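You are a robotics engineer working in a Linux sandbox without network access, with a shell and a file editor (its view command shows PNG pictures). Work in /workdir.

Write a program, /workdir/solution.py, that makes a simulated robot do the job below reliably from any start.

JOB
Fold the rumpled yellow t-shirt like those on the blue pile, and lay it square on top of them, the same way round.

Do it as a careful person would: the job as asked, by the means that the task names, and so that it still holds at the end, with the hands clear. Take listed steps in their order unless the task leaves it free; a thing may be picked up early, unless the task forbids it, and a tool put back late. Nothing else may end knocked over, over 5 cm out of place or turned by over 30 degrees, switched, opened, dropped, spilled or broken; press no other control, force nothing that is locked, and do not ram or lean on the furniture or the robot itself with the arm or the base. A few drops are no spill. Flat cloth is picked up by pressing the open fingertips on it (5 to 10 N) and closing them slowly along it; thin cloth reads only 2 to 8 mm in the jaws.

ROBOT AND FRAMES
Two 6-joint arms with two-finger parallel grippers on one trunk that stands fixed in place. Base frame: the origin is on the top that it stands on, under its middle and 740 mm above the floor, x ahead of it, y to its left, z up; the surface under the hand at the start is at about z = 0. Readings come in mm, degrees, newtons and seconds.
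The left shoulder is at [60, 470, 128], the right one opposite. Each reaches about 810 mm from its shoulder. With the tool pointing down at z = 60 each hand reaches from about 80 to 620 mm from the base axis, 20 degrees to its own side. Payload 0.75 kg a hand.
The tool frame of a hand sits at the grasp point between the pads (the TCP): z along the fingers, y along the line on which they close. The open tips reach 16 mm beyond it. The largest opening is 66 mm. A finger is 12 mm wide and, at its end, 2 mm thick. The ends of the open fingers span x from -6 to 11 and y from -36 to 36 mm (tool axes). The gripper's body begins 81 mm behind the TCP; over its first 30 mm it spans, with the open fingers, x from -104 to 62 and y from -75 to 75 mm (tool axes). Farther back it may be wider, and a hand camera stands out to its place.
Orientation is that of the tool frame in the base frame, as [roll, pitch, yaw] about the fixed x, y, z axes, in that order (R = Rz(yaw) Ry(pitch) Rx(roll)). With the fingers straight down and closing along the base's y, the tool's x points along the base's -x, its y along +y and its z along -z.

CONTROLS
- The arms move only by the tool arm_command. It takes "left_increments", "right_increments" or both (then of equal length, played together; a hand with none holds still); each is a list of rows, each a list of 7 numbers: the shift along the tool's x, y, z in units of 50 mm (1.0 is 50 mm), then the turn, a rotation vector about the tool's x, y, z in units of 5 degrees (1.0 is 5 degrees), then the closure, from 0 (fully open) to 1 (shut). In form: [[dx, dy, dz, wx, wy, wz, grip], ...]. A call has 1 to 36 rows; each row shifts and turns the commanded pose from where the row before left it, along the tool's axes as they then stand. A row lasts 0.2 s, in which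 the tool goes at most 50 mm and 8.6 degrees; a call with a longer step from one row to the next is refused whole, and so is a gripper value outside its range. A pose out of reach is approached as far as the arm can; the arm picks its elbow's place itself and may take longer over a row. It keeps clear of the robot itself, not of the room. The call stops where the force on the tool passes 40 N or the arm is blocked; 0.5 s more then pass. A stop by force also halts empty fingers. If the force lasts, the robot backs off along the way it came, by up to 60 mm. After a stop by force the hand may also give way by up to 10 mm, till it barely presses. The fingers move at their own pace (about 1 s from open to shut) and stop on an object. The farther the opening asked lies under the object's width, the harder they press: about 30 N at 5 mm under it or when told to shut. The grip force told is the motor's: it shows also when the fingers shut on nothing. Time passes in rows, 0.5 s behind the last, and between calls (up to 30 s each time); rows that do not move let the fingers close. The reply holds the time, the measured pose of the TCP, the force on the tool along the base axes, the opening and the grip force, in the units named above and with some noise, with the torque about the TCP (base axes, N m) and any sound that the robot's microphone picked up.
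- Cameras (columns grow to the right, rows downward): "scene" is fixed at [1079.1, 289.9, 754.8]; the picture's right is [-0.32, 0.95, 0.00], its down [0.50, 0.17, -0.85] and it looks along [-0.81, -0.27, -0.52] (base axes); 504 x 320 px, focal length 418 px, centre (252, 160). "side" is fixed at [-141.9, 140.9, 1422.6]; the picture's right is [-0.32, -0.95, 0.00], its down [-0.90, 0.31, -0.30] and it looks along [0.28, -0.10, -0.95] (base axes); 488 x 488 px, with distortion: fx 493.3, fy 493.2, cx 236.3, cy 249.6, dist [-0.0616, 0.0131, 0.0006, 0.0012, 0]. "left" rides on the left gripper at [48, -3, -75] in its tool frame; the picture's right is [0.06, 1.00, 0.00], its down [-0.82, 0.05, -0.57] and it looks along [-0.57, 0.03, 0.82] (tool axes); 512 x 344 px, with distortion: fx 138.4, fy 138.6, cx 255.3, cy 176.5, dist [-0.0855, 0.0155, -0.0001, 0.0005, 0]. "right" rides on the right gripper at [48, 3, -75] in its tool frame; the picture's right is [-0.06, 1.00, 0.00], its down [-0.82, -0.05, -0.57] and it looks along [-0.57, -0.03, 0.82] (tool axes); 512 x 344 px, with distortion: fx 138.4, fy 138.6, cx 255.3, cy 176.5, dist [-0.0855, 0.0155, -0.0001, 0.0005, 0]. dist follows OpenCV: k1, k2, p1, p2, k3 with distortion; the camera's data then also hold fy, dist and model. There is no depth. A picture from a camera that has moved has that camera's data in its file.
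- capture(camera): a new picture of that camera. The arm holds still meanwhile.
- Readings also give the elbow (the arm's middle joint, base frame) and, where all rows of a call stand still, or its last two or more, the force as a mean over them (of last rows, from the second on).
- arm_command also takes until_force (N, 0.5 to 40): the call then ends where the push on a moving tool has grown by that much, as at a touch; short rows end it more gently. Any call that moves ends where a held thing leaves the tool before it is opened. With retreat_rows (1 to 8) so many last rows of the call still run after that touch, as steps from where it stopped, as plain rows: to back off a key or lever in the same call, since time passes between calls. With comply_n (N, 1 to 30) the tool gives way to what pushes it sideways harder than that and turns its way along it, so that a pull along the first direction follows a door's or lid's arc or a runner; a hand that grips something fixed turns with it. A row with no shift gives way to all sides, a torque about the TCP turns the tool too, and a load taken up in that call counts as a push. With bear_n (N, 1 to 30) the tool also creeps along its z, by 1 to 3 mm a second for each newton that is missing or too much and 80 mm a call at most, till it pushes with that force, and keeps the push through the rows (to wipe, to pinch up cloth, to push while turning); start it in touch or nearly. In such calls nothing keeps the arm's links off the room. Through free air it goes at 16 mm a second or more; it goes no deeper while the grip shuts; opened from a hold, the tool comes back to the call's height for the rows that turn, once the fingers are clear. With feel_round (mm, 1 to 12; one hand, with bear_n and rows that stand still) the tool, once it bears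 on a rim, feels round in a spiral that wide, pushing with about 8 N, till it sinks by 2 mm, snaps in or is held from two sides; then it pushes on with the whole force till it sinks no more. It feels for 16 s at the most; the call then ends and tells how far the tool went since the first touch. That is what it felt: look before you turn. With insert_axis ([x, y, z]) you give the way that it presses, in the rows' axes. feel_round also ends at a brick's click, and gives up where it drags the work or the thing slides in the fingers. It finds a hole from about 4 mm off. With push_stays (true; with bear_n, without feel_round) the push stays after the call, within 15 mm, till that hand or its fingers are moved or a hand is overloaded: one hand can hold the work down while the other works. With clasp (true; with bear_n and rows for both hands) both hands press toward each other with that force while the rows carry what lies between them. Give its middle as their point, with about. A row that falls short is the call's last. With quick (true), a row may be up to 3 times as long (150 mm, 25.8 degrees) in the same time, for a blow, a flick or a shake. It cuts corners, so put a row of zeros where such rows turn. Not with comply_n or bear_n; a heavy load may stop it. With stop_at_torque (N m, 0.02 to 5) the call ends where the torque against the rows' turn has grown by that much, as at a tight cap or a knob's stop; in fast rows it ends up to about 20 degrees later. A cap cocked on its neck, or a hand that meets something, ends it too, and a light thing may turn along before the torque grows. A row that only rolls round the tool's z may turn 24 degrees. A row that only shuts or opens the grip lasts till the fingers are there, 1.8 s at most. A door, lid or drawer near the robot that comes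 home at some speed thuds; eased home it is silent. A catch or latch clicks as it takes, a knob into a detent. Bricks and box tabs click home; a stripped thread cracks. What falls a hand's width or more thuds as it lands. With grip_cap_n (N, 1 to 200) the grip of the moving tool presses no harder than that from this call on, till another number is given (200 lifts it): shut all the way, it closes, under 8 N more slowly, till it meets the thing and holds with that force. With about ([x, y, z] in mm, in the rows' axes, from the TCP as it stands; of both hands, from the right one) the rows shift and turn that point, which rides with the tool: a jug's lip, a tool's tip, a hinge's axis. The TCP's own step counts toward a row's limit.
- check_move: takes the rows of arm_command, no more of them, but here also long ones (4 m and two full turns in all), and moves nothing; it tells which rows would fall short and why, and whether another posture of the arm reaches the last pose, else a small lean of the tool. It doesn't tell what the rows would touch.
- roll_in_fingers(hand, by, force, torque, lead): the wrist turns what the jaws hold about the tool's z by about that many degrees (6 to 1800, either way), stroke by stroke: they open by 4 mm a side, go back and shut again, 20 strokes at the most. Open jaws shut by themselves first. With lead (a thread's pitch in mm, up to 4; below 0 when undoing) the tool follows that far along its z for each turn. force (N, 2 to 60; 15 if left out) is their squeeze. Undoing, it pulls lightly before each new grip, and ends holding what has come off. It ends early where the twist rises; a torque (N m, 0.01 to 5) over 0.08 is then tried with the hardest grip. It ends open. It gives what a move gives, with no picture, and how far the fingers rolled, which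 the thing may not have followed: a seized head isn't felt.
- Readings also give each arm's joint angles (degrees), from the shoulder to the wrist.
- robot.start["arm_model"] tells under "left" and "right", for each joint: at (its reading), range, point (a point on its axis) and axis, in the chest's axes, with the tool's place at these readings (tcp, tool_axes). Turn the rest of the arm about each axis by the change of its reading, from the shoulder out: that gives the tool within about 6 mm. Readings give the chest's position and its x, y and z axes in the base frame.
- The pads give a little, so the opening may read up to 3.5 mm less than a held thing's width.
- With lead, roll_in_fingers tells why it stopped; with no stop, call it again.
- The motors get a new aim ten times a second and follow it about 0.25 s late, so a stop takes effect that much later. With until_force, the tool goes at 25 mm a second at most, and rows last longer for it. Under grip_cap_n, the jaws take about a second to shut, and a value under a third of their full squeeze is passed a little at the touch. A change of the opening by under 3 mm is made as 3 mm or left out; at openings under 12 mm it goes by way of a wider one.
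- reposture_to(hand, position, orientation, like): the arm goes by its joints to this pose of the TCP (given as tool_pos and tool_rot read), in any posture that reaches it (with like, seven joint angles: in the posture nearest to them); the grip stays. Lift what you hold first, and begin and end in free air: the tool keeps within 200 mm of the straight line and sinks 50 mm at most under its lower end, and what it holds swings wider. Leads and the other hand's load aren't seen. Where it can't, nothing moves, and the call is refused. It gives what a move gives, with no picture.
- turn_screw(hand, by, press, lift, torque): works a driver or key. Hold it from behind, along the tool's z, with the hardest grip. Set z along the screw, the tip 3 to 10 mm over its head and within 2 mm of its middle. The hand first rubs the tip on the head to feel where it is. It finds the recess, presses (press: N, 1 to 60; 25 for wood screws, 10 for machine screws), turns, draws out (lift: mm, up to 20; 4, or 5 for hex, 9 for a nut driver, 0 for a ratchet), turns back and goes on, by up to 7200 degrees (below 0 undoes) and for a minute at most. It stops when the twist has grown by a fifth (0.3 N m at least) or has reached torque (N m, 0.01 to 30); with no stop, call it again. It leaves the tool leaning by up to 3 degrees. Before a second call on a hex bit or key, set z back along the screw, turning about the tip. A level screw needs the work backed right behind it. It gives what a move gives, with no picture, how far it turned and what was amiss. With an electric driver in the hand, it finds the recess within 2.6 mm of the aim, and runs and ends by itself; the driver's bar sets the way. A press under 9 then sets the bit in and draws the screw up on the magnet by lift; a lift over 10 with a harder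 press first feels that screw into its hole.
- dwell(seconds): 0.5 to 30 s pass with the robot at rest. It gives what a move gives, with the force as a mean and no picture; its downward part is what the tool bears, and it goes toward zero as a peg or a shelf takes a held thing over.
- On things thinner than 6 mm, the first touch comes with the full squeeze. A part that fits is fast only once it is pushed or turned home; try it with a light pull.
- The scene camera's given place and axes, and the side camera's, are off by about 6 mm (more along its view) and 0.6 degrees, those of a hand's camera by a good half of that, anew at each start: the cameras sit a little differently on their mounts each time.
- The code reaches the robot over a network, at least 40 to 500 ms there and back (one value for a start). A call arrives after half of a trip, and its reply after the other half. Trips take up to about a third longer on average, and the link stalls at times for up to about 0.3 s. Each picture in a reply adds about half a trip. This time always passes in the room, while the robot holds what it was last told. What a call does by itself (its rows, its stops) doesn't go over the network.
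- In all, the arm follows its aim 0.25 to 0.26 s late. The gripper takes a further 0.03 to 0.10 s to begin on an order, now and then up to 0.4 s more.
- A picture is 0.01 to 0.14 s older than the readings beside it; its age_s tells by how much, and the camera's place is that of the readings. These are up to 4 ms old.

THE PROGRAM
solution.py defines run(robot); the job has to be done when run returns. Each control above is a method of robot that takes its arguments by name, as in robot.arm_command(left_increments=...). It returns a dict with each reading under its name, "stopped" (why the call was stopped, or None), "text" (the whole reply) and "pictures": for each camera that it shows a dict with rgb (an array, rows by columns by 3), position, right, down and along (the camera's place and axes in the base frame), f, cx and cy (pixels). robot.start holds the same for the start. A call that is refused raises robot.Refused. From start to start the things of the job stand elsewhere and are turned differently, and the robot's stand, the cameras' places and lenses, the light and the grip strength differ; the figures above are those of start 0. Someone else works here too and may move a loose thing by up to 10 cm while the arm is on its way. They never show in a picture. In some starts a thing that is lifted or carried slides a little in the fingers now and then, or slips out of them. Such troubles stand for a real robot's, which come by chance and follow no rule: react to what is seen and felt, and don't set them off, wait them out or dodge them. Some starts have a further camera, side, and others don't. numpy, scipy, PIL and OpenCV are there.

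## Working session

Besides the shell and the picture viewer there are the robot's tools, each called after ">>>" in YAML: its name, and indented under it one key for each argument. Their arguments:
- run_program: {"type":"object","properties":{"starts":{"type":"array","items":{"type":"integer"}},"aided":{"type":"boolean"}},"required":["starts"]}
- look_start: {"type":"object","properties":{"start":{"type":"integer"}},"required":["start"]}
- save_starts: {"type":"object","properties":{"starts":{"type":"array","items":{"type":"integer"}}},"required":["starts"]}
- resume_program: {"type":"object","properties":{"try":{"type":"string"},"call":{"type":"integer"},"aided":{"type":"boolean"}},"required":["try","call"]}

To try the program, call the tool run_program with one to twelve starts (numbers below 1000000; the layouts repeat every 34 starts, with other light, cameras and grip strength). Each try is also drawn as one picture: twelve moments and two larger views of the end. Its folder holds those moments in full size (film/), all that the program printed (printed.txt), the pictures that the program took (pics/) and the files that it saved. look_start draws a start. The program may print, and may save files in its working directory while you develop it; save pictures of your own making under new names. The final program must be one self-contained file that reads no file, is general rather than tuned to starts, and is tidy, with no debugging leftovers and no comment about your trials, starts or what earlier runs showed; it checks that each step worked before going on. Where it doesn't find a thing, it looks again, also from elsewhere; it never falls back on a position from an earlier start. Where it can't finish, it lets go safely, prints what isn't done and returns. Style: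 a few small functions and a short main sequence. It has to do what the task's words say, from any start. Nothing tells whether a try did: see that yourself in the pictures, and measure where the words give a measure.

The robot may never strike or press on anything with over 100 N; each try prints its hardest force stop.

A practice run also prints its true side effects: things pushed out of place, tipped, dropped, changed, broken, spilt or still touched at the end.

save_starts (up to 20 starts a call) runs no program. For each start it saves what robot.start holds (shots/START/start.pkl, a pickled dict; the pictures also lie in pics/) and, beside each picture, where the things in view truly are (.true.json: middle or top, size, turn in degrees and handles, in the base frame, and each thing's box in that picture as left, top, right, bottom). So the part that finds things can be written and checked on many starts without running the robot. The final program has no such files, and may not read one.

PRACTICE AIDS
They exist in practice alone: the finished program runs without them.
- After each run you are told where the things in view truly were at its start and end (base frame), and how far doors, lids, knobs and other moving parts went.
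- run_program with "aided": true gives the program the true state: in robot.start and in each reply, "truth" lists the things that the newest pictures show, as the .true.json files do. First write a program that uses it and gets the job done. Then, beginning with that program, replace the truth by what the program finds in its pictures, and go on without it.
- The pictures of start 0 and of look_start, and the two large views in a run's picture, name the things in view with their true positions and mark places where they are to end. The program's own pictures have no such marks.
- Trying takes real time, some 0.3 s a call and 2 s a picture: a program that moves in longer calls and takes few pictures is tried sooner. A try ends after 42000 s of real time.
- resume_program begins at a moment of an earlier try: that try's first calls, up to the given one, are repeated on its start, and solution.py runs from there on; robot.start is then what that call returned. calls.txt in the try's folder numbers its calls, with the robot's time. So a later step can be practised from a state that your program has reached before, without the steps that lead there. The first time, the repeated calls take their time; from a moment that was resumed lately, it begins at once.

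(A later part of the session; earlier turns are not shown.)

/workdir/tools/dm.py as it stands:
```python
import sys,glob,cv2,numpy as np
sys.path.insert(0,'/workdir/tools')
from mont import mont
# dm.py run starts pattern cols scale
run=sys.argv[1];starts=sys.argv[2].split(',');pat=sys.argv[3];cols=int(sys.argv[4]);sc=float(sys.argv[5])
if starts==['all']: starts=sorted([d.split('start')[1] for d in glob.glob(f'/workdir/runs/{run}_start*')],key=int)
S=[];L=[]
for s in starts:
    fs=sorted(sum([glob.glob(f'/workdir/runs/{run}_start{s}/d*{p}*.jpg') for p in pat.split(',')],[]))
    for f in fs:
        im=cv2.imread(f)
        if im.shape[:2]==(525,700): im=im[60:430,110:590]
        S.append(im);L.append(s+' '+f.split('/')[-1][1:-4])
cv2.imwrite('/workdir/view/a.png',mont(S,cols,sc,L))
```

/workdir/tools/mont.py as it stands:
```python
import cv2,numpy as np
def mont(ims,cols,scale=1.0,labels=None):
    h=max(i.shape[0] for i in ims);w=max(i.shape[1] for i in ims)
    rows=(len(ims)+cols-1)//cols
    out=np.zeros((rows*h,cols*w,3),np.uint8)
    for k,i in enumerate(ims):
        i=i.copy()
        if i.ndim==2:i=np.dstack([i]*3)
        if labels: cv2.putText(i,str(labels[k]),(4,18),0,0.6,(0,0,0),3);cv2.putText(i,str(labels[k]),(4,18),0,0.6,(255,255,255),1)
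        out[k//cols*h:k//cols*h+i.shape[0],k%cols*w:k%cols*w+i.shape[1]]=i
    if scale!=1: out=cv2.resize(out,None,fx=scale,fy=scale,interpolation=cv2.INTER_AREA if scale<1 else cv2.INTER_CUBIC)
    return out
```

>>> resume_program:
  try: "008_start119"
  call: 39
  aided: true

```text
start 119: the program ran to its end; ended at 339 s after 101 calls; force stops 0; side effects: sale tee is still touched; picture: runs/030_start119/film.png
truly, at the start (base frame, mm): yellow t-shirt middle [202.0, 60.0, 28.0], its own corners (two of the hem, then the upper outer ends) [[222.0, -2.0, 2.0], [278.0, 71.0, 2.0], [284.0, 111.0, 1.0], [158.0, -23.0, 1.0]], the middle of its top edge [162.0, 154.0, 2.0], 20% lying open; folded blue t-shirt middle [441.0, 344.0, 31.0], turned 46.0 degrees; folded blue t-shirt middle [448.0, 349.0, 10.0], turned 44.0 degrees; sale sign middle [262.0, 587.0, 71.0], turned 45.0 degrees
truly, at the end (base frame, mm): yellow t-shirt middle [188.0, -50.0, 9.0], its own corners (two of the hem, then the upper outer ends) [[318.0, 111.0, 2.0], [123.0, 167.0, 8.0], [11.0, -151.0, 9.0], [385.0, -108.0, 6.0]], the middle of its top edge [169.0, -218.0, 7.0], 76% lying open; sale sign middle [262.0, 587.0, 71.0], turned 45.0 degrees; folded blue t-shirt middle [441.0, 344.0, 31.0], turned 46.0 degrees; folded blue t-shirt middle [448.0, 349.0, 10.0], turned 44.0 degrees
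Not done: the shirt could not be laid flat in time.
```

```bash
cd /workdir && d=$(ls -d runs/* | tail -1) && grep -v ' t=\|saved' $d/log.txt | cut -c1-260 && ls $d/*.jpg | xargs -n1 basename | tr '\n' ' '
```

```text
[  642] pile [440. 341.] [440. 341.] 135 [441.0, 344.0, 31.0] 46.0
[  645] merged 1 [-2.5 12.5]
[  647] merged 2 [25.  12.5]
[  647] plan [250. 175.] -90.0 176
[  647] state 0.962 down excess 24962 off wanted/other 26 22 [308. 214.] -98.0
[  647] truth [[141.0, 227.0, 12.0], [453.0, 186.0, 2.0], [503.0, -155.0, -3.0], [33.0, -86.0, 14.0]] [250.0, -200.0, 3.0] 0.95 16.0
[  647] plan [250. 175.] -90.0 176
[  650] truth [[141.0, 227.0, 12.0], [453.0, 186.0, 2.0], [503.0, -155.0, -3.0], [33.0, -86.0, 14.0]] [250.0, -200.0, 3.0] 0.95 16.0
[  651] truth [[141.0, 227.0, 12.0], [453.0, 186.0, 2.0], [503.0, -155.0, -3.0], [33.0, -86.0, 14.0]] [250.0, -200.0, 3.0] 0.95 16.0
[  651] sight {'left': array([-5. , -2.5]), 'right': array([-10., -10.])}
[  725] closed {'left': 4.0, 'right': 3.4}
[  838] plan [250. 175.] -90.0 176
[  838] state 0.921 up excess 2255 off wanted/other 62 75 [217. 183.] -91.0
[  838] truth [[285.0, 134.0, 2.0], [94.0, 159.0, 12.0], [29.0, -142.0, 18.0], [447.0, -166.0, 7.0]] [202.0, -236.0, 2.0] 0.9 40.0
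[  839] plan [250. 175.] -90.0 176
[  842] truth [[285.0, 134.0, 2.0], [94.0, 159.0, 12.0], [29.0, -142.0, 18.0], [447.0, -166.0, 7.0]] [202.0, -236.0, 2.0] 0.9 40.0
[  843] truth [[285.0, 134.0, 2.0], [94.0, 159.0, 12.0], [29.0, -142.0, 18.0], [447.0, -166.0, 7.0]] [202.0, -236.0, 2.0] 0.9 40.0
[  843] sight {'left': array([-7.5, -2.5]), 'right': array([ -7.5, -12.5])}
[  919] closed {'left': 4.3, 'right': 3.8}
[ 1049] merged 1 [-2.5 12.5]
[ 1067] merged 2 [10.  32.5]
[ 1068] plan [250. 175.] -90.0 176
[ 1068] state 0.848 down excess 14051 off wanted/other 122 62 [171. 224.] -86.0
[ 1068] truth [[125.0, 177.0, 16.0], [279.0, 174.0, 2.0], [424.0, -83.0, 1.0], [6.0, -142.0, 19.0]] [196.0, -197.0, 2.0] 0.83 37.0
[ 1068] plan [250. 175.] -90.0 176
[ 1088] truth [[125.0, 177.0, 16.0], [279.0, 174.0, 2.0], [424.0, -83.0, 1.0], [6.0, -142.0, 19.0]] [196.0, -197.0, 2.0] 0.83 37.0
[ 1091] truth [[125.0, 177.0, 16.0], [279.0, 174.0, 2.0], [424.0, -83.0, 1.0], [6.0, -142.0, 19.0]] [196.0, -197.0, 2.0] 0.83 37.0
[ 1091] sight {'left': array([-7.5, -2.5]), 'right': array([ -7.5, -15. ])}
[ 1164] closed {'left': 4.0, 'right': 3.4}
[ 1275] merged 1 [ 0.  12.5]
[ 1279] merged 2 [ 7.5 30. ]
[ 1279] plan [250. 175.] -90.0 176
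[ 1279] state 0.814 up excess 2725 off wanted/other 75 127 [181. 195.] -86.0
[ 1279] truth [[255.0, 146.0, 2.0], [121.0, 133.0, 6.0], [16.0, -144.0, 16.0], [434.0, -125.0, 4.0]] [193.0, -219.0, 2.0] 0.79 39.0
[ 1279] plan [250. 175.] -90.0 176
[ 1282] truth [[255.0, 146.0, 2.0], [121.0, 133.0, 6.0], [16.0, -144.0, 16.0], [434.0, -125.0, 4.0]] [193.0, -219.0, 2.0] 0.79 39.0
[ 1283] truth [[255.0, 146.0, 2.0], [121.0, 133.0, 6.0], [16.0, -144.0, 16.0], [434.0, -125.0, 4.0]] [193.0, -219.0, 2.0] 0.79 39.0
[ 1283] sight {'left': array([-5. , -2.5]), 'right': array([ -7.5, -15. ])}
[ 1359] closed {'left': 4.3, 'right': 4.0}
[ 1464] merged 1 [ 0. 10.]
[ 1467] merged 2 [10. 35.]
[ 1468] plan [250. 175.] -90.0 176
[ 1468] state 0.757 down excess 2872 off wanted/other 117 155 [184. 205.] -85.0
[ 1468] truth [[104.0, 172.0, 10.0], [298.0, 127.0, 2.0], [411.0, -98.0, 1.0], [21.0, -149.0, 15.0]] [198.0, -191.0, 2.0] 0.73 48.0
[ 1468] plan [250. 175.] -90.0 176
[ 1473] truth [[104.0, 172.0, 10.0], [298.0, 127.0, 2.0], [411.0, -98.0, 1.0], [21.0, -149.0, 15.0]] [198.0, -191.0, 2.0] 0.73 48.0
[ 1473] truth [[104.0, 172.0, 10.0], [298.0, 127.0, 2.0], [411.0, -98.0, 1.0], [21.0, -149.0, 15.0]] [198.0, -191.0, 2.0] 0.73 48.0
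[ 1473] sight {'left': array([-2.5, -2.5]), 'right': array([ -2.5, -22.5])}
[ 1477] closed {'left': 0.0, 'right': 0.0}
[ 1480] truth [[104.0, 172.0, 10.0], [298.0, 127.0, 2.0], [411.0, -98.0, 1.0], [21.0, -149.0, 15.0]] [198.0, -191.0, 2.0] 0.73 48.0
[ 1481] truth [[104.0, 172.0, 10.0], [298.0, 127.0, 2.0], [411.0, -98.0, 1.0], [21.0, -149.0, 15.0]] [198.0, -191.0, 2.0] 0.73 48.0
[ 1481] sight {'left': array([-2.5, -2.5]), 'right': array([ -2.5, -22.5])}
[ 1484] closed {'left': 0.0, 'right': 0.0}
[ 1488] truth [[104.0, 172.0, 10.0], [298.0, 127.0, 2.0], [411.0, -98.0, 1.0], [21.0, -149.0, 15.0]] [198.0, -191.0, 2.0] 0.73 48.0
[ 1488] truth [[104.0, 172.0, 10.0], [298.0, 127.0, 2.0], [411.0, -98.0, 1.0], [21.0, -149.0, 15.0]] [198.0, -191.0, 2.0] 0.73 48.0
[ 1488] sight {'left': array([-2.5, -2.5]), 'right': array([ -2.5, -20. ])}
[ 1592] closed {'left': 4.9, 'right': 4.9}
[ 1752] merged 1 [-5.  12.5]
[ 1773] merged 2 [2.5 5. ]
[ 1773] plan [250. 175.] -90.0 176
[ 1773] state 0.845 down excess 14996 off wanted/other 98 62 [182. 189.] -93.0
[ 1773] truth [[102.0, 165.0, 5.0], [290.0, 137.0, 2.0], [398.0, -152.0, 1.0], [-3.0, -136.0, 24.0]] [151.0, -229.0, 2.0] 0.82 43.0
[ 1773] plan [250. 175.] -90.0 176
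[ 1794] truth [[102.0, 165.0, 5.0], [290.0, 137.0, 2.0], [398.0, -152.0, 1.0], [-3.0, -136.0, 24.0]] [151.0, -229.0, 2.0] 0.82 43.0
[ 1797] truth [[102.0, 165.0, 5.0], [290.0, 137.0, 2.0], [398.0, -152.0, 1.0], [-3.0, -136.0, 24.0]] [151.0, -229.0, 2.0] 0.82 43.0
[ 1797] sight {'left': array([-5. , -2.5]), 'right': array([ -7.5, -12.5])}
[ 1869] closed {'left': 3.4, 'right': 3.2}
[ 1968] TROUBLE the shirt could not be laid flat in time
d001_state.jpg d002_sight.jpg d003_sight.jpg d004_state.jpg d005_sight.jpg d006_sight.jpg d007_state.jpg d008_sight.jpg d009_sight.jpg d010_state.jpg d011_sight.jpg d012_sight.jpg d013_state.jpg d014_sight.jpg d015_sight.jpg d016_sight.jpg d017_sight.jpg d018_sight.jpg d019_sight.jpg d020_state.jpg d021_sight.jpg d022_sight.jpg d023_end.jpg 
```

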